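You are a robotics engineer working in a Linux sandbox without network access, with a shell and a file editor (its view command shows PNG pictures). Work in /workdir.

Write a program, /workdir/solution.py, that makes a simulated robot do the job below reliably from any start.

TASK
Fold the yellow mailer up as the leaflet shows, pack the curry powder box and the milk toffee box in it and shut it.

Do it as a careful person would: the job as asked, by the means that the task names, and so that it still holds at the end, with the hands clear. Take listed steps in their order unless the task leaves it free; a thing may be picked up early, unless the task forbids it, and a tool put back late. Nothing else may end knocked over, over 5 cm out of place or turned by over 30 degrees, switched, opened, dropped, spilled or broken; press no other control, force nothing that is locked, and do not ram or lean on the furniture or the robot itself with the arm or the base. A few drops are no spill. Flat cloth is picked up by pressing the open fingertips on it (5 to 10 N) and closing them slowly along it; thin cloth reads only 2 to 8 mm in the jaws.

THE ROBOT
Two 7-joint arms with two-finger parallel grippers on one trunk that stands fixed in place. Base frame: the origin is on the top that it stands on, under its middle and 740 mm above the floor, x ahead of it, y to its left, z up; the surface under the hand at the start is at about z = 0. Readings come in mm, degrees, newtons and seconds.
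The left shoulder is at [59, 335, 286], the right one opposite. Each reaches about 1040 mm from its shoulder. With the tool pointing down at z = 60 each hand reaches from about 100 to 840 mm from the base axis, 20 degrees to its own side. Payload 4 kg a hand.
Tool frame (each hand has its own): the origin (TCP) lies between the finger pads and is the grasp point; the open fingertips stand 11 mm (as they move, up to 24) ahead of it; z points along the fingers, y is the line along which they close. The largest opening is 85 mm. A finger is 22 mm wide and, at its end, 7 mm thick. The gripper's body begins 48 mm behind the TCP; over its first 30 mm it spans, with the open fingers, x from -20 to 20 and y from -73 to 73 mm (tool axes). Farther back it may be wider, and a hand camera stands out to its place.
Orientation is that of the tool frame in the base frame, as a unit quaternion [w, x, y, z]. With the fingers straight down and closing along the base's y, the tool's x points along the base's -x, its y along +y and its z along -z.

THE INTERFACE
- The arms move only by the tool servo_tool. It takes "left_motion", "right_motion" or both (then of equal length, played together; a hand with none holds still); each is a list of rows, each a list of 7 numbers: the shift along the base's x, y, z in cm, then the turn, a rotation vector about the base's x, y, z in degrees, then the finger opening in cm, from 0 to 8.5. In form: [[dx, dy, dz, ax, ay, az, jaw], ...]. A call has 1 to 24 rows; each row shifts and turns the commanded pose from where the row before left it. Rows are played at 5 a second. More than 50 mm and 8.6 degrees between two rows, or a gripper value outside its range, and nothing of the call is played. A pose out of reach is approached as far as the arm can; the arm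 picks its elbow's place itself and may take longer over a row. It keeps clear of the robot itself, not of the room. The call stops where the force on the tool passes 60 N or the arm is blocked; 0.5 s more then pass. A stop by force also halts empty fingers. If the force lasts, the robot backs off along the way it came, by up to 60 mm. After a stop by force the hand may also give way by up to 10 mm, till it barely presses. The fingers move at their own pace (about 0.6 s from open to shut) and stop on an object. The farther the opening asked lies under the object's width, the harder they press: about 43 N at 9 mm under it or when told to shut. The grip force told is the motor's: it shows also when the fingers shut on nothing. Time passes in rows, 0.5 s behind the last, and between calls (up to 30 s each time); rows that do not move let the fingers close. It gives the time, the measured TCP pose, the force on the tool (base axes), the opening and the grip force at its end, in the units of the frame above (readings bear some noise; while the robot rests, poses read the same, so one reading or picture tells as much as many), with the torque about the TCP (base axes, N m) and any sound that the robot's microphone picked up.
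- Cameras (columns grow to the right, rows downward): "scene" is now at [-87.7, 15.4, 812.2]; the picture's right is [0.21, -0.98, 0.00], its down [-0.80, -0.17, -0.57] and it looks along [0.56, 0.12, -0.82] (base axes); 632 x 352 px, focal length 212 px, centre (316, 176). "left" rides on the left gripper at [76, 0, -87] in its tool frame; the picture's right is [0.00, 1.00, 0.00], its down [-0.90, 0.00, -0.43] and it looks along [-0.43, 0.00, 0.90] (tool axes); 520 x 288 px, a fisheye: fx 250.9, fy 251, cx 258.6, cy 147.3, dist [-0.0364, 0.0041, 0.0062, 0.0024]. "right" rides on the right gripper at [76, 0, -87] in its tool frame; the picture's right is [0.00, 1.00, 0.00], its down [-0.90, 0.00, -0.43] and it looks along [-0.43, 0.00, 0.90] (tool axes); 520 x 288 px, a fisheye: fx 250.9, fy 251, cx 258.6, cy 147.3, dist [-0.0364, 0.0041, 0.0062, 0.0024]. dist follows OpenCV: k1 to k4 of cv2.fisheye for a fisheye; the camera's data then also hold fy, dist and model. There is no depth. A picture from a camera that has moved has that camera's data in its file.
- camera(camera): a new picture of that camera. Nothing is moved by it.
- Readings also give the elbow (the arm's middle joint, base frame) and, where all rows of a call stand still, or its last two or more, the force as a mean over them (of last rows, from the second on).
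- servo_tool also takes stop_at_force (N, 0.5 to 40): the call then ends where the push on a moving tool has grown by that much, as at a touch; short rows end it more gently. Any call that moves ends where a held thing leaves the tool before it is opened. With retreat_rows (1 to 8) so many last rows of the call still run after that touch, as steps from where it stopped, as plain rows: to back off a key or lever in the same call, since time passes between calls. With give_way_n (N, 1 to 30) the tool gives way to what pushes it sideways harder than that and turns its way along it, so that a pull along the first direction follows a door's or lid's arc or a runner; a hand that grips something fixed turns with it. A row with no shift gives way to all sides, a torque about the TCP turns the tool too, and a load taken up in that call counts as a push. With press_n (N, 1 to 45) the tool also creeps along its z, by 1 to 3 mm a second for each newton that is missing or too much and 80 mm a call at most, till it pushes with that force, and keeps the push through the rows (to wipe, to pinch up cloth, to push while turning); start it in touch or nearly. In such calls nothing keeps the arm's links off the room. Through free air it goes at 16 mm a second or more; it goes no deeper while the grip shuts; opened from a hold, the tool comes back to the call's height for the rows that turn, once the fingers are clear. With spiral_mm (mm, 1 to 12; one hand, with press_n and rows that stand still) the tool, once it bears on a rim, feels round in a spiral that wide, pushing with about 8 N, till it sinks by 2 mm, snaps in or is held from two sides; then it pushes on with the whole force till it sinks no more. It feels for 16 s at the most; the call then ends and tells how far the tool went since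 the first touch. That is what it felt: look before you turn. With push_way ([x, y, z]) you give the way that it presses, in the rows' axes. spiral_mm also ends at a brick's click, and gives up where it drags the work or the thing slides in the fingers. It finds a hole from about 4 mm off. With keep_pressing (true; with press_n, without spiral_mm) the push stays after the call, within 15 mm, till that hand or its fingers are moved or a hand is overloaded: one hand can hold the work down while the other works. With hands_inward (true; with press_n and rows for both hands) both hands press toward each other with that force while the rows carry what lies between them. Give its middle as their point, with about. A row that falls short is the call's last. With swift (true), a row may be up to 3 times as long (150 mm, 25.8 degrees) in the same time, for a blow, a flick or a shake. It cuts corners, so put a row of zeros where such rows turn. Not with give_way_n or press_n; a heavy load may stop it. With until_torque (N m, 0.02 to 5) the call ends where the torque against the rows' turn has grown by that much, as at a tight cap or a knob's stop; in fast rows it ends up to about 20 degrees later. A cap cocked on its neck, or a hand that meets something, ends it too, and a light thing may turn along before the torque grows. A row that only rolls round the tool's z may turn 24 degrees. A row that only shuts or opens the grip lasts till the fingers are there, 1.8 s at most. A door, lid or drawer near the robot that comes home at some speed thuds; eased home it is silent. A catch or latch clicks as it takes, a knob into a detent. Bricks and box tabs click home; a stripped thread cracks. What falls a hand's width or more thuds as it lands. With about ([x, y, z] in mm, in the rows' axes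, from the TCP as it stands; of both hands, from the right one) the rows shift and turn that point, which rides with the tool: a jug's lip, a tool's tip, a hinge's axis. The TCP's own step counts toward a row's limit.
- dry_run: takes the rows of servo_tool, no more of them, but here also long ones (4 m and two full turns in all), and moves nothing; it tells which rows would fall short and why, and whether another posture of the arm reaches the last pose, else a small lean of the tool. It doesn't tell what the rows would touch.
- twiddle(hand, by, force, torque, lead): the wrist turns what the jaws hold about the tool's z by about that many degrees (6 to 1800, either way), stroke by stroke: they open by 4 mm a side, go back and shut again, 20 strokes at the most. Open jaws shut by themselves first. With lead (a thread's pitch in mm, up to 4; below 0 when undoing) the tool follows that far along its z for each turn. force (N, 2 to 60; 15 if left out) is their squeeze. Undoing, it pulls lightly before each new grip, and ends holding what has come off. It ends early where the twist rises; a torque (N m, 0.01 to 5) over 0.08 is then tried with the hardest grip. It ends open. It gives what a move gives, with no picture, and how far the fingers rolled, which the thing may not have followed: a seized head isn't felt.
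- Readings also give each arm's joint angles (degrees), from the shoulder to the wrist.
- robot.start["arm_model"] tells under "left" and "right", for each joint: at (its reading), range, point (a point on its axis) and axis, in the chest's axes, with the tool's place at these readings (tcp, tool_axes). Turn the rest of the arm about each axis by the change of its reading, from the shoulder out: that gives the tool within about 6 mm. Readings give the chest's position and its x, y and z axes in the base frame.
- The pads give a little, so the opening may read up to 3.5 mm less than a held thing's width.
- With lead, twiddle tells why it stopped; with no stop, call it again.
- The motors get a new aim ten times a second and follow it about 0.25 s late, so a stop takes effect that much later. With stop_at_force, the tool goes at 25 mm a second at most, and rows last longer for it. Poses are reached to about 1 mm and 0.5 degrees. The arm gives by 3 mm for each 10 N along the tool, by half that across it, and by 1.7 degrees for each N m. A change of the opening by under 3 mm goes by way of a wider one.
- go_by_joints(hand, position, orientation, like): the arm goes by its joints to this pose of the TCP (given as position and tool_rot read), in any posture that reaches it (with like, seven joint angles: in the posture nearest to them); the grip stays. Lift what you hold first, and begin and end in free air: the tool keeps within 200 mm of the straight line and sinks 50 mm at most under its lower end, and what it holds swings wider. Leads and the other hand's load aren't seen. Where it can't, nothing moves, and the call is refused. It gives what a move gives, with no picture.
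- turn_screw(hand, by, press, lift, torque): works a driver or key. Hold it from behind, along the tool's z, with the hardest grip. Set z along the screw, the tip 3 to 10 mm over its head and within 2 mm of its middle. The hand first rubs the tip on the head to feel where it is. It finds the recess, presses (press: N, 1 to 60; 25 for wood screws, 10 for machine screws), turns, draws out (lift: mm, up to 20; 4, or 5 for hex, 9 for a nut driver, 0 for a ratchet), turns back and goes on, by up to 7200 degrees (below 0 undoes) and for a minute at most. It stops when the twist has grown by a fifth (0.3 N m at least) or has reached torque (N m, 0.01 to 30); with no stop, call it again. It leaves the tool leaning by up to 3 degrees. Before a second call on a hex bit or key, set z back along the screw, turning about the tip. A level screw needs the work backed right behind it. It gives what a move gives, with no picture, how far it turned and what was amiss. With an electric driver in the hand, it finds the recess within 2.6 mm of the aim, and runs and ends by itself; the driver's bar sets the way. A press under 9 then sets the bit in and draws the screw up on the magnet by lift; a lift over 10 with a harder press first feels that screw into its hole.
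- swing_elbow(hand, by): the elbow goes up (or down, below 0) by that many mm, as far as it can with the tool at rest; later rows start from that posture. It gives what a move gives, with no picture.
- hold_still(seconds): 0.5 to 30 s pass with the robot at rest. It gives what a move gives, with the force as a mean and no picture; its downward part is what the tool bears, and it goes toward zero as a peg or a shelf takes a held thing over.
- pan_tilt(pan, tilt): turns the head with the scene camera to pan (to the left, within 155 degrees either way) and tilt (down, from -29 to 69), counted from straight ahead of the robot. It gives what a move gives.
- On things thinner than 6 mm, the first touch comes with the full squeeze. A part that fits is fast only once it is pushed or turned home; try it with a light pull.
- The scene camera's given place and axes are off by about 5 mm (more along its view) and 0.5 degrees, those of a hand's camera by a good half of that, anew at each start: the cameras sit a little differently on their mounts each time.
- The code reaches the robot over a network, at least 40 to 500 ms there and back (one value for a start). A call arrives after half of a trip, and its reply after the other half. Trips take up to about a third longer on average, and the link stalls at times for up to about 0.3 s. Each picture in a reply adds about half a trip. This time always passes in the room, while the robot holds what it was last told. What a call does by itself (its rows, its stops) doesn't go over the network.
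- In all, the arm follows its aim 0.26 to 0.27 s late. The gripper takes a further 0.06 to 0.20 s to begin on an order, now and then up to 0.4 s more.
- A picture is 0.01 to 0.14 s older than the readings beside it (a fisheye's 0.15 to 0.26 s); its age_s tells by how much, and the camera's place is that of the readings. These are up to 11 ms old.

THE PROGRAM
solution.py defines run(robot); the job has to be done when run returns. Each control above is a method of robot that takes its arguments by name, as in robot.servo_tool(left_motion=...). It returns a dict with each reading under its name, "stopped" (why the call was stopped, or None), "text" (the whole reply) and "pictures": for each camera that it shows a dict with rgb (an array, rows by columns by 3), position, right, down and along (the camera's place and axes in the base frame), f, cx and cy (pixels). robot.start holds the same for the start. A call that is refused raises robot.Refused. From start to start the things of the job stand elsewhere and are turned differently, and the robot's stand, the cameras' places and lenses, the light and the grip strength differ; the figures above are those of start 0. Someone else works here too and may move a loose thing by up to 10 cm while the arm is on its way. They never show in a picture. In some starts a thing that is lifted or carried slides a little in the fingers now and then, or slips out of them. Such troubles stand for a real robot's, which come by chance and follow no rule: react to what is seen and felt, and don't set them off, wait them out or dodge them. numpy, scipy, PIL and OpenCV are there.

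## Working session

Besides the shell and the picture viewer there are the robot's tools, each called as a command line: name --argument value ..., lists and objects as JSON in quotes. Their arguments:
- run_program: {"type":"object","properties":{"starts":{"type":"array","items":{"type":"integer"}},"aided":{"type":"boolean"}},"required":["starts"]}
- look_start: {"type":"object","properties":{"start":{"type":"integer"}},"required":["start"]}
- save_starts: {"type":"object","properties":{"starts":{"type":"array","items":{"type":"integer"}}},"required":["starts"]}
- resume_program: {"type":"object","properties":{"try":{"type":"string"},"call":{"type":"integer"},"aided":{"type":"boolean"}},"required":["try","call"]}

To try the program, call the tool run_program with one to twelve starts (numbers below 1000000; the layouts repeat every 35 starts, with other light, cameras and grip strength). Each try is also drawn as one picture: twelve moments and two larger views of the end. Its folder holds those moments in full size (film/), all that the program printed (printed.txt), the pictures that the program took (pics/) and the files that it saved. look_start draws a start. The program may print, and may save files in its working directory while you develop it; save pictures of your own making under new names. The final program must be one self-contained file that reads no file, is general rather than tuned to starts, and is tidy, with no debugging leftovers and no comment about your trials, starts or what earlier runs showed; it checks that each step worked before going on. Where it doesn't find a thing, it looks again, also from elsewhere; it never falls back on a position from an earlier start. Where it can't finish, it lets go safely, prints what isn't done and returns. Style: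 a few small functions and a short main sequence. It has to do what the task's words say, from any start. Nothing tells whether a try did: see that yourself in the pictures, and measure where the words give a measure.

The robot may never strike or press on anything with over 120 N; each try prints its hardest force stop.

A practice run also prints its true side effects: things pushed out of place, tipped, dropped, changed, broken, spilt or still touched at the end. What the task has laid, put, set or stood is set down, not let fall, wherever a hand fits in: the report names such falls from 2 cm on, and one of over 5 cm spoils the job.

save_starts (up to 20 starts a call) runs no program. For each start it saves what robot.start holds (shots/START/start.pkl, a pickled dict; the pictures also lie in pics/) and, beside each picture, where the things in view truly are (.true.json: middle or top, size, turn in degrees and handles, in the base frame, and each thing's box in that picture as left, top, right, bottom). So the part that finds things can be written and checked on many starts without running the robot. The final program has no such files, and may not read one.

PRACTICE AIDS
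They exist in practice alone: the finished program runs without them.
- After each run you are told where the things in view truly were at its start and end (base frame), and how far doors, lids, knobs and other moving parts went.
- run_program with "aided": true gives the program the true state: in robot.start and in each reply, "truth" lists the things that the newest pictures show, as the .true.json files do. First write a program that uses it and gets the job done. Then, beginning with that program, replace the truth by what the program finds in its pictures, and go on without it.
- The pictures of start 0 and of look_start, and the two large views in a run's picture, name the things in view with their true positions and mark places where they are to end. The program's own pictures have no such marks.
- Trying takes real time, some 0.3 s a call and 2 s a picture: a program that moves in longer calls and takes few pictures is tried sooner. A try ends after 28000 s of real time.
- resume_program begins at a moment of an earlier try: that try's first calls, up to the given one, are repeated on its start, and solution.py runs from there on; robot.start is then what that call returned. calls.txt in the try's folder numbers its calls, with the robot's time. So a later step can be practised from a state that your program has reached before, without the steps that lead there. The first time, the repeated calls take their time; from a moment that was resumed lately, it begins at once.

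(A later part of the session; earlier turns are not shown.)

```bash
cd /workdir; wc -l src/*.py; cat b.sh; cat src/extra.py; cat src/p1_model.py src/p4_hand.py
```

```text
    96 src/dev.py
     1 src/extra.py
   289 src/p1_model.py
   102 src/p2_room.py
   315 src/p3_see.py
   235 src/p4_hand.py
   183 src/p5_plan.py
   376 src/p6_steps.py
   382 src/p7_job.py
    14 src/p8_main.py
    22 src/survey.py
  2015 total
# usage: b.sh TRUTH [resume state file]
cd /workdir; R=None; [ -n "$2" ] && R="'/workdir/$2'"
cat src/p[0-9]*.py > solution.py; echo "TRUTH, RESUME = $1, $R" >> solution.py; cat src/dev.py >> solution.py; [ -f src/extra.py ] && cat src/extra.py >> solution.py
python -m pyflakes solution.py 2>/dev/null | head; (cd v; python -c "import sys; sys.path.insert(0,'..'); import solution")
FAILS=3
"""Fold a flat mailer blank into a box, pack two goods in it and shut it.

Lengths are in mm, angles in degrees, forces in N. A place is (x, y, yaw) on the table. A hand pose is
(x, y, z of the fingertips, lean of the wrist toward x and y, bearing of the hand's camera, opening).
Work on the mailer is laid out in its own frame: origin under the middle of its base, y toward the lid,
x toward side +1.
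"""
import itertools
import re
from collections import namedtuple

import cv2
import numpy as np
from scipy import ndimage
from scipy.spatial import cKDTree
from scipy.spatial.transform import Rotation

X, Y, Z = np.eye(3)
HANDS = ('left', 'right')
OTHER = {'left': 'right', 'right': 'left'}
SIDES = (1, -1)
ORIGIN = np.zeros(3)
DOWN = [0.0, 0.0, -1.0]
UP = np.eye(7)[2]
ANY_WAY = range(0, 360, 45)
FLAT_SLIP = 0.6  # how far fingers slip on the flat blank for each mm that they drag it

# tint: the redness at which a good's colour begins and is full. side: the half of the box that it goes in.
Good = namedtuple('Good', 'name length width height tint side')
GOODS = (Good('curry powder box', 92, 54, 18, (0.14, 0.36), 1),
         Good('milk toffee box', 84, 48, 17, (0.03, -0.15), -1))


class Trouble(Exception):
    """A step did not work."""


# ---------------------------------------------------------------- geometry

def vec(*values):
    return np.array(values, float)


def norm(v):
    return np.linalg.norm(v, axis=-1)


def unit(v):
    return v / (norm(v)[..., None] + 1e-9)


def dot(a, b):
    return (a * b).sum(-1)


def wrap(angle):
    return (angle + 180) % 360 - 180


def bearing(v):
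    return np.degrees(np.arctan2(v[..., 1], v[..., 0]))


def heading(angle):
    return np.stack([np.cos(np.radians(angle)), np.sin(np.radians(angle))], -1)


def turn(rotation_vector):
    return cv2.Rodrigues(np.radians(rotation_vector))[0]


def spun(v, angle):
    """The plane vectors v turned by angle."""
    c, s = np.moveaxis(heading(angle), -1, 0)
    return np.stack([c * v[..., 0] - s * v[..., 1], s * v[..., 0] + c * v[..., 1]], -1)


def placed(place, points):
    """Points or hand poses, given in the frame of place, in the base frame."""
    place, points = np.asarray(place, float), np.asarray(points, float)
    out = points + 0 * place[..., :1]
    out[..., :2] = place[..., :2] + spun(points, place[..., 2])
    if out.shape[-1] == 7:
        out[..., 3:5] = spun(points[..., 3:5], place[..., 2])
        out[..., 5] += place[..., 2]
    return out


def inverse(place):
    return np.r_[-spun(place, -place[2]), -place[2]]


def between(points, step):
    """The line through points, cut into pieces no longer than step."""
    points = np.asarray(points, float)
    return np.concatenate([np.linspace(a, b, int(norm(b - a) / step) + 2)[1:] for a, b in zip(points, points[1:])])


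def gap(centres, radii, balls):
    """Least clearance between the balls (..., n, 3) of these radii and the balls (..., m, 4)."""
    a, b = centres.astype(np.float32), balls.astype(np.float32)
    square = dot(a, a)[..., None] + dot(b[..., :3], b[..., :3])[..., None, :] - 2 * a @ np.swapaxes(b[..., :3], -1, -2)
    return ((np.sqrt(np.abs(square)) - b[..., None, :, 3]).min(-1) - radii).min(-1)


# ---------------------------------------------------------------- the mailer

HALF = 1.5  # half the card's thickness


def both_ways(half):
    return half + [(-x, y) for x, y in half[::-1]]


def blank():
    """Each panel of the flat blank: its parent, a point of its crease, the way out from it, its outline."""
    panels = {
        'base': (None, None, None, both_ways([(88.3, -51.5), (88.3, 51.5)])),
        'front': ('base', (0, -51.5), -Y, both_ways([(85, -51.5), (85, -113), (10, -113), (7, -105), (1, -102)])),
        'back': ('base', (0, 51.5), Y, both_ways([(85, 51.5), (85, 112.5)])),
        'lid': ('back', (0, 112.5), Y, both_ways([(77, 112.5), (77, 212)])),
        'tuck': ('lid', (0, 212), Y, both_ways([(72.5, 212), (72.5, 246), (69.5, 255), (63, 262), (53, 266.7)])),
    }
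    ear = [(85, 55.6), (132.5, 55.6), (132.5, 94.5), (107.5, 109.2), (85, 110.8)]
    wing = [(77, 115.5), (87, 117.2), (96, 121), (105, 127.7), (118.5, 142), (129, 157), (129, 187), (77, 206)]
    for s in SIDES:
        for name, parent, crease, outline in (
                ('front ear', 'front', 85, [(x, -y) for x, y in ear]),
                ('back ear', 'back', 85, ear),
                ('wing', 'lid', 77, wing),
                ('outer', 'base', 88.3, [(88.3, -53), (149.4, -53), (149.4, 53), (88.3, 53)]),
                ('top', ('outer', s), 149.4, [(149.4, -48.6), (156, -48.6), (156, 48.6), (149.4, 48.6)]),
                ('inner', ('top', s), 156, [(156, -48.6), (215.3, -46), (215.3, 46), (156, 48.6)])):
            panels[name, s] = (parent, (s * crease, 0), s * X, [(s * x, y) for x, y in outline])
    return panels


def rim_of(outline, step=6):
    """Points along an outline, and the outward normals there."""
    outline = np.array(outline, float)
    points = between(np.r_[outline, outline[:1]], step)
    along = points - np.roll(points, 1, 0)
    normals = spun(unit(along), -90) * np.sign(cv2.contourArea(outline.astype(np.float32), True))
    return np.c_[points, 0 * points[:, 0]], np.c_[normals, 0 * points[:, 0]], np.c_[along, 0 * points[:, 0]]


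def area_of(outline, step=16):
    """Points spread over a panel, up to its rim."""
    outline = np.array(outline, np.float32)
    low, high = outline.min(0), outline.max(0)
    grid = itertools.product(*[np.linspace(a, b, int((b - a) / step) + 2) for a, b in zip(low, high)])
    return np.array([(x, y, 0) for x, y in grid if cv2.pointPolygonTest(outline, (float(x), float(y)), True) > -4])


PANELS = blank()
CREASES = list(PANELS)[1:]
LID = ['lid', 'tuck', ('wing', 1), ('wing', -1)]
RIMS = {name: rim_of(panel[3]) for name, panel in PANELS.items()}
AREAS = {name: area_of(panel[3]) for name, panel in PANELS.items()}


def panel_frames(folds, place=(0, 0, 0)):
    """For each panel the turn and shift that take it from the flat blank to where these folds put it."""
    frames = {'base': (turn(place[2] * Z), vec(place[0], place[1], HALF))}
    for name in CREASES:
        parent, (x, y), out, _ = PANELS[name]
        R, shift = frames[parent]
        own = R @ turn(vec(out[1], -out[0], 0) * folds[name])
        frames[name] = (own, shift + (R - own) @ vec(x, y, 0))
    return frames


def card_points(folds, panels=PANELS):
    frames = panel_frames(folds)
    return np.concatenate([AREAS[name] @ frames[name][0].T + frames[name][1] for name in panels])


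def card_balls(folds, panels=PANELS):
    """The parts of the card that stand up, as small balls."""
    points = card_points(folds, panels)
    points = np.r_[points[points[:, 2] > 12], [(0, 0, -99)]]
    return np.c_[points, np.full(len(points), 3.0)]


def card_rim(folds):
    """A few points round each panel."""
    return np.concatenate([RIMS[name][0][::6] @ R.T + shift for name, (R, shift) in panel_frames(folds).items()])


# ---------------------------------------------------------------- the arms

SHOULDER = {'left': vec(60, 330, 286), 'right': vec(60, -330, 286)}
UPPER_ARM, FOREARM, WRIST_TO_TCP = 421, 314, 310
# Balls round a hand: x, y, z from the TCP, radius, and what y gains per mm of opening. Fingertips come first.
HAND_BALLS = np.array(
    [(0, s * 3, 8, 12, s / 2) for s in SIDES]
    + [(x, s * y, z, r, s * k) for s in SIDES
       for x, y, z, r, k in ((0, 7, -28, 17, 0.5), (0, 28, -46, 17, 0.25), (0, 45, -66, 18, 0.1), (58, 22, -178, 28, 0))]
    + [(0, 0, -68, 22, 0), (0, 0, -100, 40, 0), (74, 0, -88, 28, 0), (0, 0, -150, 40, 0), (0, 0, -200, 42, 0),
       (0, 0, -255, 45, 0), (0, 0, -310, 52, 0)])
ON_HAND = len(HAND_BALLS)
RADII = np.r_[HAND_BALLS[:, 3], 48, 48, 52, 58, 54, 50, 50]
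JOINT_RANGE = vec((-170, -120, -170, 15, -170, -113, -172), (170, 120, 170, 142, 170, 113, 172))


def at(x, y, z, lean_x=0, lean_y=0, camera=0, jaw=0):
    return vec(x, y, z, lean_x, lean_y, camera, jaw)


def home(hand, jaw=85):
    s = np.sign(SHOULDER[hand][1])
    return at(150, s * 680, 335, camera=s * 75, jaw=jaw)


def tip_ahead(opening):
    return np.interp(opening, [20, 40, 55, 70, 85], [23.9, 22.5, 19.9, 16.2, 10.8])


def tool_axes(poses):
    """The tool's x, y and z axes in these poses."""
    lean = np.radians(norm(poses[..., 3:5]))[..., None]
    toward, camera = unit(poses[..., 3:5]), heading(poses[..., 5])
    part = dot(camera, toward)[..., None]
    x = np.concatenate([camera + (np.cos(lean) - 1) * part * toward, -np.sin(lean) * part], -1)
    z = -np.concatenate([np.sin(lean) * toward, np.cos(lean)], -1)
    return x, np.cross(z, x), z


def tcp_of(pose):
    x, y, z = tool_axes(pose)
    return pose[:3] - tip_ahead(pose[6]) * z, np.stack([x, y, z], -1)


def pose_of(tcp, R, opening):
    lean = -unit(R[:2, 2]) * np.degrees(np.arccos(np.clip(-R[2, 2], -1, 1)))
    camera = bearing(turn(vec(lean[1], -lean[0], 0)) @ R[:, 0])
    return np.r_[tcp + tip_ahead(opening) * R[:, 2], lean, camera, opening]


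def balls_on(hand, elbow, wrist, axes, jaw):
    """Centres of the balls round a hand and its arm."""
    local = HAND_BALLS[:, :3] + (jaw * HAND_BALLS[:, 4])[..., None] * Y + WRIST_TO_TCP * Z
    links = [wrist + t * (elbow - wrist) for t in (0.25, 0.5, 0.75, 1)]
    links += [elbow + t * (SHOULDER[hand] - elbow) for t in (0.22, 0.45, 0.7)]
    return np.concatenate([wrist[..., None, :] + local @ axes, np.stack(links, -2)], -2)


def arm_balls(hand, poses):
    """The balls' centres with the elbow up, how far the joints are from their ends, and the twist of the wrist."""
    x, y, z = tool_axes(poses)
    wrist = poses[..., :3] - (WRIST_TO_TCP + tip_ahead(poses[..., 6:])) * z
    out = wrist - SHOULDER[hand]
    reach, out = norm(out), unit(out)
    span = np.clip(reach, 200, 733)[..., None]
    along = (UPPER_ARM ** 2 - FOREARM ** 2 + span ** 2) / (2 * span)
    elbow = SHOULDER[hand] + out * along + unit(Z - out * out[..., 2:]) * np.sqrt(UPPER_ARM ** 2 - along ** 2)
    forearm, across = unit(wrist - elbow), unit(np.cross(Z, out))
    bend = np.degrees(np.arccos(np.clip(dot(forearm, z), -1, 1)))
    aside, inward = dot(z, across), dot(z, np.cross(across, forearm))
    level = across - (aside / (1 + dot(forearm, z)))[..., None] * (forearm + z)
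    roll = np.degrees(np.arctan2(aside, inward))
    twist = wrap(np.degrees(np.arctan2(dot(level, x), -dot(level, y))) + roll)
    slack = np.minimum.reduce([reach - 252, 722 - reach, 2 * (113 - bend), 170 - np.abs(twist), 130 - np.abs(roll)])
    return balls_on(hand, elbow, wrist, np.stack([x, y, z], -2), poses[..., 6:]), slack, twist


def joint_signs(hand):
    return np.where(np.arange(7) % 2, 1, -np.sign(SHOULDER[hand][1]))


def posture(hand, poses):
    """The joint angles that give these poses with the elbow up."""
    centres = arm_balls(hand, poses)[0] - SHOULDER[hand]
    wrist, elbow = centres[:, ON_HAND - 1], centres[:, ON_HAND + 3]
    swing = bearing(wrist)
    upper, fore = (np.degrees(np.arctan2(dot(v[:, :2], heading(swing)), v[:, 2])) for v in (elbow, wrist - elbow))
    tool = Rotation.from_matrix(np.stack(tool_axes(poses), -1) * (-1, -1, 1))
    last = (Rotation.from_euler('ZY', np.c_[swing, fore], degrees=True).inv() * tool).as_euler('ZYZ', degrees=True)
    return np.c_[swing, upper, 0 * swing, (fore - upper) % 360, last * (-1, 1, -1)] * joint_signs(hand)


def limbs(hand, joints):
    """The elbow, the wrist and the tool's axes at these joint angles."""
    angles = joints.reshape(-1, 7) * joint_signs(hand) * (1, 1, -1, 1, -1, 1, -1)
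    upper, fore, last = (Rotation.from_euler('ZYZ'[:b - a], angles[:, a:b], degrees=True).as_matrix()
                         for a, b in ((0, 2), (2, 4), (4, 7)))
    elbow = SHOULDER[hand] + UPPER_ARM * upper[..., 2]
    parts = elbow, elbow + FOREARM * (upper @ fore)[..., 2], np.swapaxes(upper @ fore @ last * (-1, -1, 1), 1, 2)
    return [part.reshape(joints.shape[:-1] + part.shape[1:]) for part in parts]


# ---------------------------------------------------------------- moving a hand

def room_slack(room, centres, berth):
    """The room that an arm's balls have left to the things about and to the table."""
    free = (lookup(room.from_all, centres[..., :-3, :]) - RADII[:-3]).min(-1) - berth
    return np.minimum(free, (centres[..., 2:, 2] - RADII[2:]).min(-1) + 5)


def clearance(room, hand, poses):
    """The balls of an arm in these base frame poses, the room left to its joints and to things, and its twist."""
    centres, slack, twist = arm_balls(hand, poses)
    for wrist in room.unreached[hand]:
        slack = np.minimum(slack, norm(centres[..., ON_HAND - 1, :] - wrist) - 30)
    return centres, np.minimum(slack, room_slack(room, centres, 4)), twist


def find_route(hand, joints, ends, slacks, margin):
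    """Four postures that lead from joints, at the first of two poses, to the other, and by how much that is too tight."""
    goal = posture(hand, ends[1:])[0]
    steps = np.sin(np.linspace(0, np.pi / 2, 16))[:, None] ** 2
    jaws = np.repeat([ends[0, 6], ends[:, 6].max(), ends[1, 6]], len(steps))[:, None]

    def judge(vias):
        knots = np.insert(vias, (0, 2), (joints, goal), axis=1)
        legs = np.diff(knots, axis=1)
        way = (knots[:, :3, None] + legs[:, :, None] * steps).reshape(len(vias), -1, 7)
        centres = balls_on(hand, *limbs(hand, way), jaws)
        tips, slack = centres[..., :2, :].mean(-2), slacks(centres)
        wanted = np.minimum(*[slack[:, :1, i, None] + norm(tips - tips[0, i]) / 4 for i in (0, -1)]).clip(max=margin)
        length = 6 * np.abs(legs).max(-1).sum(-1) + norm(np.diff(tips, axis=1)).sum(-1) / 2
        return knots, (np.maximum(0, wanted - slack) ** 2).sum((0, 2)), length, (wanted.clip(max=0) - slack).max((0, 2))

    lifted = np.repeat(ends[None], 7, 0)
    lifted[..., 2] = np.maximum(lifted[..., 2], vec(0, 45, 110, 170, 240, 310, 380)[:, None])
    lifted = posture(hand, lifted.reshape(-1, 7)).reshape(-1, 2, 7)
    lifted = (joints, goal) + wrap(lifted - (joints, goal))
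    vias = np.concatenate([lifted + t * (lifted[:, ::-1] - lifted) for t in (0, 0.15, 0.33)])
    random = np.random.default_rng(margin)
    for spread in (1, 1, 0.7, 0.5, 0.3, 1, 0.6, 0.3, 0.2, 0):
        knots, tight, length, shortfall = judge(vias.clip(*JOINT_RANGE))
        order = np.argsort(tight + length)[:6]
        if tight[order[0]] < 150:
            break
        noise = random.normal(size=(90, 2, 7)) * vec(14, 12, 0, 16, 10, 10, 25) * spread
        noise[..., 5] -= noise[..., 1] + noise[..., 3]
        vias = np.r_[knots[order, 1:3], np.tile(knots[order, 1:3], (15, 1, 1)) + noise]
    return knots[order[0]], shortfall[order[0]]


def rows_through(path, step, degrees):
    """Poses along the path no farther apart than this, each with the index of the pose that it leads to."""
    rows = []
    for index, (a, b) in enumerate(zip(path, path[1:])):
        d = b - a
        shift = norm(d[:3]) + abs(tip_ahead(b[6]) - tip_ahead(a[6]))
        count = int(max(shift / step, (norm(d[3:5]) + abs(d[5])) / degrees)) + 1
        rows += [(a + d * i / count, b[6], index) for i in range(1, count + 1)]
    return rows


class Hand:
    """One arm. Poses and forces go in and out in the mailer's frame."""

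    def __init__(self, job, name):
        self.job, self.name = job, name
        self.jaw = min(85, self.read('opening'))
        self.aim = self.measured()
        self.busy = False  # it holds the mailer
        self.pin_force = 0  # and presses it down so hard
        self.loaded = False  # it carries a good

    @property
    def other(self):
        return self.job.hands[OTHER[self.name]]

    def read(self, what):
        return np.array(self.job.reading[f'{self.name}_{what}'], float)

    def measured(self):
        w, *axis = self.read('tool_rot')
        return pose_of(self.read('position'), Rotation.from_quat([*axis, w]).as_matrix(), self.jaw)

    def pose(self):
        return placed(inverse(self.job.place), self.measured())

    def force(self):
        return placed((0, 0, -self.job.place[2]), self.read('ft_force'))

    def balls(self):
        tcp, R = tcp_of(self.measured())
        wrist = tcp - WRIST_TO_TCP * R[:, 2]
        return np.c_[balls_on(self.name, self.read('elbow'), wrist, R.T, self.read('opening')), RADII]

    def target(self):
        """The pose that the hand was last told; a free hand is simply taken to be there."""
        if norm(self.force()) < 2.5:
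            self.aim = self.measured()
        return placed(inverse(self.job.place), self.aim)

    def move(self, *poses, step=40, **options):
        """Go through the poses in rows of at most step. Tells whether a touch that was asked for ended the move."""
        path = placed(self.job.place, np.array([self.target(), *poses]))
        path[1:, 5] += 360 * np.round((path[0, 5] - path[1, 5]) / 360)
        rows = rows_through(path, step, 8)
        while rows:
            self.job.reading = reading = self.job.robot.servo_tool(**self.motion(rows[:24]), **options)
            stopped = reading['stopped'] or ''
            short = re.search(r'row (\d+): ([^;]*); short by ([\d.]+) mm and ([\d.]+)', reading['text'])
            last = short or re.search(r'row (\d+)', stopped)
            done = int(last[1]) if last else 24
            (reached, self.jaw, _), rows = rows[:done][-1], rows[done:]
            self.aim = self.measured() if stopped or short or options else reached
            if short and max(float(short[3]), float(short[4])) > 5:
                raise self.give_up(reached, short[2])
            if f'({self.other.name} hand)' in stopped and self.other.pin_force and rows:
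                self.other.pin(self.other.pin_force)
            elif stopped and 'left the tool' not in stopped:
                if 'stop_at_force' in options:
                    return True
                raise Trouble(f'the {self.name} arm was {stopped}')
            if rows and (stopped or short or options):
                rest = path[rows[0][2] + 1:]
                rest[:, 5] += 360 * np.round((self.aim[5] - rows[0][0][5]) / 360)
                path = np.r_[[self.aim], rest]
                rows = rows_through(path, step, 8)
        return False

    def give_up(self, pose, why):
        """Note a base frame pose that the arm can't get to, so that later plans avoid it."""
        self.job.room.unreached[self.name].append(arm_balls(self.name, pose)[0][ON_HAND - 1])
        return Trouble(f'the {self.name} hand fell short: {why}')

    def motion(self, rows):
        frames = [tcp_of(pose) for pose in (self.aim, *(row[0] for row in rows))]
        return {f'{self.name}_motion': [
            np.r_[(q - p) / 10, Rotation.from_matrix(S @ R.T).as_rotvec(degrees=True), row[1] / 10].tolist()
            for (p, R), (q, S), row in zip(frames, frames[1:], rows)]}

    def shift(self, by, **options):
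        return self.move(self.target() + np.r_[by, 0, 0, 0, 0], **options)

    def grip(self, jaw, rows=3, **options):
        """Change the opening with the hand standing still."""
        tcp, R = tcp_of(self.target())
        self.move(*[pose_of(tcp, R, jaw)] * rows, **options)

    def check_grip(self, what):
        if self.read('opening') < 2:
            raise Trouble(f'the fingers missed {what}')

    def touch(self, depth, force=3):
        return self.shift(-depth * Z, step=5, stop_at_force=force)

    def press(self, force, jaw=None, rows=5, **options):
        self.grip(self.jaw if jaw is None else jaw, rows, press_n=force, push_way=DOWN, **options)

    def pin(self, force):
        """Press down and stay so while the other hand works."""
        self.press(force, keep_pressing=True)
        self.busy, self.pin_force = True, force

    def travel(self, goal):
        if not self.other.busy:
            self.other.park()
        self.go(placed(self.job.place, goal))

    def go(self, goal):
        """Go to a base frame pose through free air, round the card, the other arm and the things in the room."""
        for margin in (20, 35, 50, 30, 65):
            postures, shortfall = find_route(self.name, self.read('joint angles'), np.array([self.measured(), goal]),
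                                             self.route_slacks(), margin)
            try:
                if shortfall < 12:
                    return self.follow(postures, goal)
            except self.job.robot.Refused:
                continue
        raise self.give_up(goal, 'there is no free way')

    def route_slacks(self):
        room, other = self.job.room, self.other.balls()
        card = cKDTree(placed(self.job.place, card_balls(self.job.folds)[:, :3]))
        radii = np.r_[RADII[:2] + 35 * self.loaded, RADII[2:]]

        def slacks(centres):
            tips = centres[..., :2, :].mean(-2)
            from_card = card.query(centres[..., :ON_HAND, :], distance_upper_bound=130)[0] - radii[:ON_HAND]
            low_over_table = np.minimum.reduce([lookup(room.inside, tips) - 40, lookup(room.from_things, tips) - 30,
                                                150 - tips[..., 2]])
            return np.array([room_slack(room, centres, 25), tips[..., 2] - 35, from_card.min(-1).clip(max=99),
                             gap(centres[..., :-1, :], radii[:-1], other) - ARM_MARGIN,
                             np.where(self.loaded, low_over_table, 99)])
        return slacks

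    def follow(self, postures, goal):
        """Go through the postures in short swings. The fingers open after the first leg or shut before the last."""
        for leg, (start, end) in enumerate(zip(postures, postures[1:])):
            if leg == (1 if goal[6] > self.jaw else 2) and abs(goal[6] - self.jaw) > 1:
                self.grip(goal[6], 1)
            count = int(np.ceil((np.abs(end - start) / (70, 30, 70, 50, 70, 70, 400)).max() - 0.03))
            for joints in np.linspace(start, end, count + 1)[1:None if leg < 2 else -1]:
                _, wrist, axes = limbs(self.name, joints)
                self.swing(wrist + WRIST_TO_TCP * axes[2], axes.T, joints)
        self.swing(*tcp_of(goal), postures[-1])

    def swing(self, tcp, R, joints):
        self.job.reading = self.job.robot.go_by_joints(
            hand=self.name, position=tcp.tolist(), orientation=np.roll(Rotation.from_matrix(R).as_quat(), 1).tolist(),
            like=joints.tolist())
        self.aim = self.measured()
        if self.job.reading['stopped']:
            raise Trouble(f"the {self.name} arm was {self.job.reading['stopped']}")

    def park(self):
        """Go home; where the other hand is in the way, that goes first."""
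        if norm(self.measured()[:3] - home(self.name)[:3]) > 20:
            try:
                self.go(home(self.name))
            except Trouble:
                self.other.go(home(self.other.name))
                self.go(home(self.name))

    def let_go(self):
        """Open the fingers if they hold something, and lift them clear."""
        if self.read('opening') > self.jaw + 1.5 or 2 < self.jaw < 22:
            self.grip(min(85, self.read('opening') + 24))
        if self.busy or self.pose()[2] < 70:
            try:
                self.shift(6 * Z)
                self.shift(max(20, 85 - self.pose()[2]) * Z)
            except Trouble:
                above = self.measured() + 60 * UP
                self.swing(*tcp_of(above), self.read('joint angles').clip(*JOINT_RANGE))
        self.busy, self.pin_force, self.loaded = False, 0, False
```

```bash
cd /workdir; cat src/p5_plan.py
```

```text
# ---------------------------------------------------------------- where to work

PARKED = {hand: np.c_[arm_balls(hand, home(hand))[0], RADII] for hand in HANDS}
ARM_MARGIN = 22  # the robot keeps its arms this far apart
BASE_CORNERS = vec((80, 45, 0), (-80, 45, 0), (80, -45, 0), (-80, -45, 0))
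GRID_STEP = vec(20, 20, 15)
GRID = vec(-40, -540, 0) + GRID_STEP * np.moveaxis(np.indices((36, 56, 24)), 0, -1)
NEIGHBOURS = [n for n in itertools.product((-1, 0, 1), repeat=3) if any(n)]
TOO_TIGHT, MOVE_COST = 3000, 120

Station = namedtuple('Station', 'cost place part worker')
Scene = namedtuple('Scene', 'hold strokes')


def shortage(slack):
    return 2 * np.maximum(0, 15 - slack) ** 2


def mirrored(poses, s):
    """Poses laid out for side +1, for side s."""
    return np.array(poses, float) * (s, 1, 1, s, 1, s, 1) + (0, 0, 0, 0, 0, 90 * (1 - s), 0)


class Stroke:
    """The ways, each a row of poses and with its cost, in which a hand can do the same thing."""

    def __init__(self, ways, cost, avoid=None, presses=False):
        self.ways, self.presses = ways, presses
        self.keys = ways[:, np.unique(np.linspace(0, ways.shape[1] - 1, 4).round().astype(int))]
        self.cost = np.array(cost, float)
        if avoid is not None:
            hand = arm_balls('left', self.keys)[0][..., 2:ON_HAND, :]
            self.cost += shortage(np.array([gap(h, RADII[2:ON_HAND], avoid) for h in hand]) + 8).max(-1) / 2

    def own_cost(self, room, hand, place):
        centres, slack, twist = clearance(room, hand, placed(place, self.keys))
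        twist = np.unwrap(twist, period=360)
        if self.presses:
            slack = np.minimum(slack, lookup(room.inside, centres[..., :2, :]).min(-1) - 20)
        slack = np.minimum(slack, 2 * (165 - np.abs(twist)))
        return self.cost + (shortage(slack) + np.maximum(0, np.abs(twist) - 125) ** 2 / 4).max(-1), centres

    def best(self, room, hand, place, others):
        """The way that keeps clear best: its cost, its cost without the other arm, its poses, the arm's balls."""
        own, centres = self.own_cost(room, hand, place)
        few = np.argsort(own)[:50]
        cost = own[few] + shortage(gap(centres[few], RADII, others) - ARM_MARGIN).max(-1)
        i = few[cost.argmin()]
        return cost.min(), own[i], self.ways[i], np.concatenate([np.c_[c, RADII] for c in centres[i]])

    def reach_cost(self, hand, places):
        """A quick lower bound of the cost at many places."""
        wrists = self.keys[..., :3] - (WRIST_TO_TCP + tip_ahead(self.keys[..., 6:])) * tool_axes(self.keys)[2]
        wrists, few = np.unique(wrists.round(), axis=0, return_index=True)
        shoulder = np.c_[spun(SHOULDER[hand][:2] - places[:, :2], -places[:, 2]), np.full(len(places), 286)]
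        reach = np.sqrt(dot(wrists, wrists)[..., None] + dot(shoulder, shoulder) - 2 * wrists @ shoulder.T)
        return shortage(np.minimum(reach - 252, 722 - reach)).max(1).min(0)


def stroke(s, poses, turns=(0,), give=(0, 0), **options):
    """A stroke for side s, whose camera may be turned by turns and whose lean may differ by up to give."""
    steps = [np.arange(-g, g + 1, 10 if g > 15 else 5) for g in give]
    changes = np.array([(0, 0, 0, x, y, t, 0) for t in turns for x in steps[0] for y in steps[1]], float)
    size = norm(changes[:, 3:5] / (np.array(give) + 1))
    return Stroke(mirrored(poses + changes[size <= 1, None], s), 150 * size[size <= 1] ** 2, **options)


def arrange(room, scenes, worker, place, limit=np.inf):
    """The cost of doing these scenes at a place, and the poses chosen for their holds and strokes."""
    total, ways = 0, []
    for hold, strokes in scenes:
        others = PARKED[OTHER[worker]]
        chosen = [s.best(room, worker, place, others) for s in strokes]
        if hold and total + sum(c[1] for c in chosen) < limit:
            busy = np.concatenate([c[3] for c in chosen]) if chosen else PARKED[worker]
            _, cost, way, others = hold.best(room, OTHER[worker], place, busy)
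            total, ways = total + cost, ways + [way]
            if total < limit:
                chosen = [s.best(room, worker, place, others) for s in strokes]
        total, ways = total + sum(c[0] for c in chosen), ways + [c[2] for c in chosen]
        if total >= limit:
            break
    return total, ways


def card_slack(room, places, points):
    """How much room the card has at each of the places. Flat parts pass under the robot's posts."""
    slack = lookup(room.inside, placed(places[:, None], BASE_CORNERS)).min(-1)
    middle, (c, s) = places * (1, 1, 0), heading(places[:, 2]).T
    axes = np.array([np.c_[c, s, 0 * c], np.c_[-s, c, 0 * c], Z + 0 * middle])
    for point in points:
        field = room.from_things if point[2] < 6 else room.from_all
        slack = np.minimum(slack, lookup(field, middle + np.tensordot(point, axes, 1)))
    return slack


def mover(folds, turning=False):
    """The hold by which the mailer is slid: a pinch of its front wall, or fingertips on the flat blank.

    Pressed on its large base the blank hardly turns; pressed on a small panel it does."""
    if folds['front'] > 50:
        return stroke(1, [at(0, -51.5, 30)], (0, 180), (20, 0))
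    holds = [at(0, 10, 3, camera=camera, jaw=70) for camera in ANY_WAY]
    holds += [at(185 * s, 0, 3, camera=camera, jaw=62) for s in SIDES for camera in (0, 180) if turning]
    return Stroke(np.array(holds)[:, None], [400 * turning * (hold[0] == 0) for hold in holds], presses=True)


def spread_costs(room, place, folds):
    """A grid of places, and what it costs to slide the mailer from place to each of them."""
    start = np.rint((place - GRID[0, 0, 0]) / GRID_STEP).astype(int) % GRID.shape[:3]
    places = GRID + place - GRID[tuple(start)]
    slack = np.full(GRID.shape[:3], -99.0)
    slack[1:-1, 1:-1] = card_slack(room, places[1:-1, 1:-1].reshape(-1, 3), card_rim(folds)).reshape(34, 54, 24)
    free = slack > min(0, slack[tuple(start)]) - 6
    holds = [mover(folds).ways[:, 0].mean(0) * (1, 1, 1, 0, 0, 0, 1) + at(0, 0, 0, camera=turned) for turned in (0, 180)]
    hand_slack = [clearance(room, hand, placed(places[free], hold))[1] for hand in HANDS for hold in holds]
    toll = np.full(slack.shape, np.inf)
    toll[free] = 1 + (shortage(slack[free] - 5) + shortage(np.max(hand_slack, 0))) / 100
    cost, old = np.full(slack.shape, np.inf), None
    cost[tuple(start)] = 0
    while not np.array_equal(cost, old):
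        old = cost
        for n in NEIGHBOURS:
            cost = np.minimum(cost, np.roll(cost, n, (0, 1, 2)) + toll * norm(n * vec(7, 7, 12)))
    return places, cost


def find_path(room, start, goal, folds):
    """The places through which to slide the mailer."""
    places, cost = spread_costs(room, goal, folds)
    off = norm(places[..., :2] - start[:2]) + 2 * np.abs(wrap(places[..., 2] - start[2]))
    nodes = [np.unravel_index(np.argmin(cost + 50 * off), cost.shape)]
    while cost[nodes[-1]] > 0:
        around = [tuple(np.add(nodes[-1], n) % cost.shape) for n in NEIGHBOURS]
        nodes.append(min(around, key=cost.__getitem__))
    path = np.array([start, *(places[node] for node in nodes[1:]), goal][:max(2, len(nodes))])
    path[:, 2] = np.degrees(np.unwrap(np.radians(path[:, 2])))
    return path


def find_station(room, place, folds, layouts, hands, failed_at):
    """The cheapest place to slide the mailer to, part to work on and hand to do it."""
    def dislike(places):
        return 200 * sum((norm(places[..., :2] - p[:2]) < 50) & (np.abs(wrap(places[..., 2] - p[2])) < 25) for p in failed_at)

    best = Station(TOO_TIGHT, None, None, None)
    for (part, (scenes, swept)), worker in itertools.product(layouts.items(), hands):
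        cost = dislike(place) + shortage(card_slack(room, place[None], swept)[0])
        cost += arrange(room, scenes, worker, place, best.cost)[0]
        if cost < best.cost:
            best = Station(cost, place, part, worker)
    covered = folds['back'] + folds['lid'] > 115  # the lid keeps a hand from taking the front wall
    if best.cost < MOVE_COST + 50 or covered and best.place is not None:
        return best
    if covered:
        raise Trouble('there is no room for the hands')
    places, travel = spread_costs(room, place, folds)
    places, travel = places[travel < np.inf], travel[travel < np.inf]
    travel += MOVE_COST + dislike(places)
    bounds = {}
    for part, (scenes, swept) in layouts.items():
        standing = travel + shortage(card_slack(room, places, swept))
        for worker in hands:
            jobs = [(s, worker) for scene in scenes for s in scene.strokes]
            jobs += [(scene.hold, OTHER[worker]) for scene in scenes if scene.hold]
            bounds[part, worker] = standing, standing + sum(s.reach_cost(hand, places) for s, hand in jobs)
    off = (places - place) / GRID_STEP
    wanted = (np.rint(off[:, :2]) % 2 == 0).all(-1)
    for _ in range(3):
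        queue = [(bound[i], standing[i], i, key) for key, (standing, bound) in bounds.items()
                 for i in np.flatnonzero(wanted & (bound < best.cost))]
        for bound, standing, i, (part, worker) in sorted(queue, key=lambda item: item[0]):
            if bound < best.cost:
                cost = standing + arrange(room, layouts[part][0], worker, places[i], best.cost - standing)[0]
                if cost < best.cost:
                    best = Station(cost, places[i], part, worker)
        if best.place is None:
            raise Trouble('there is no place on the table with room for the hands')
        wanted = (norm(places[:, :2] - best.place[:2]) < 30) & (np.abs(wrap(places[:, 2] - best.place[2])) < 20)
        bounds = {(best.part, best.worker): bounds[best.part, best.worker]}
    return best
```

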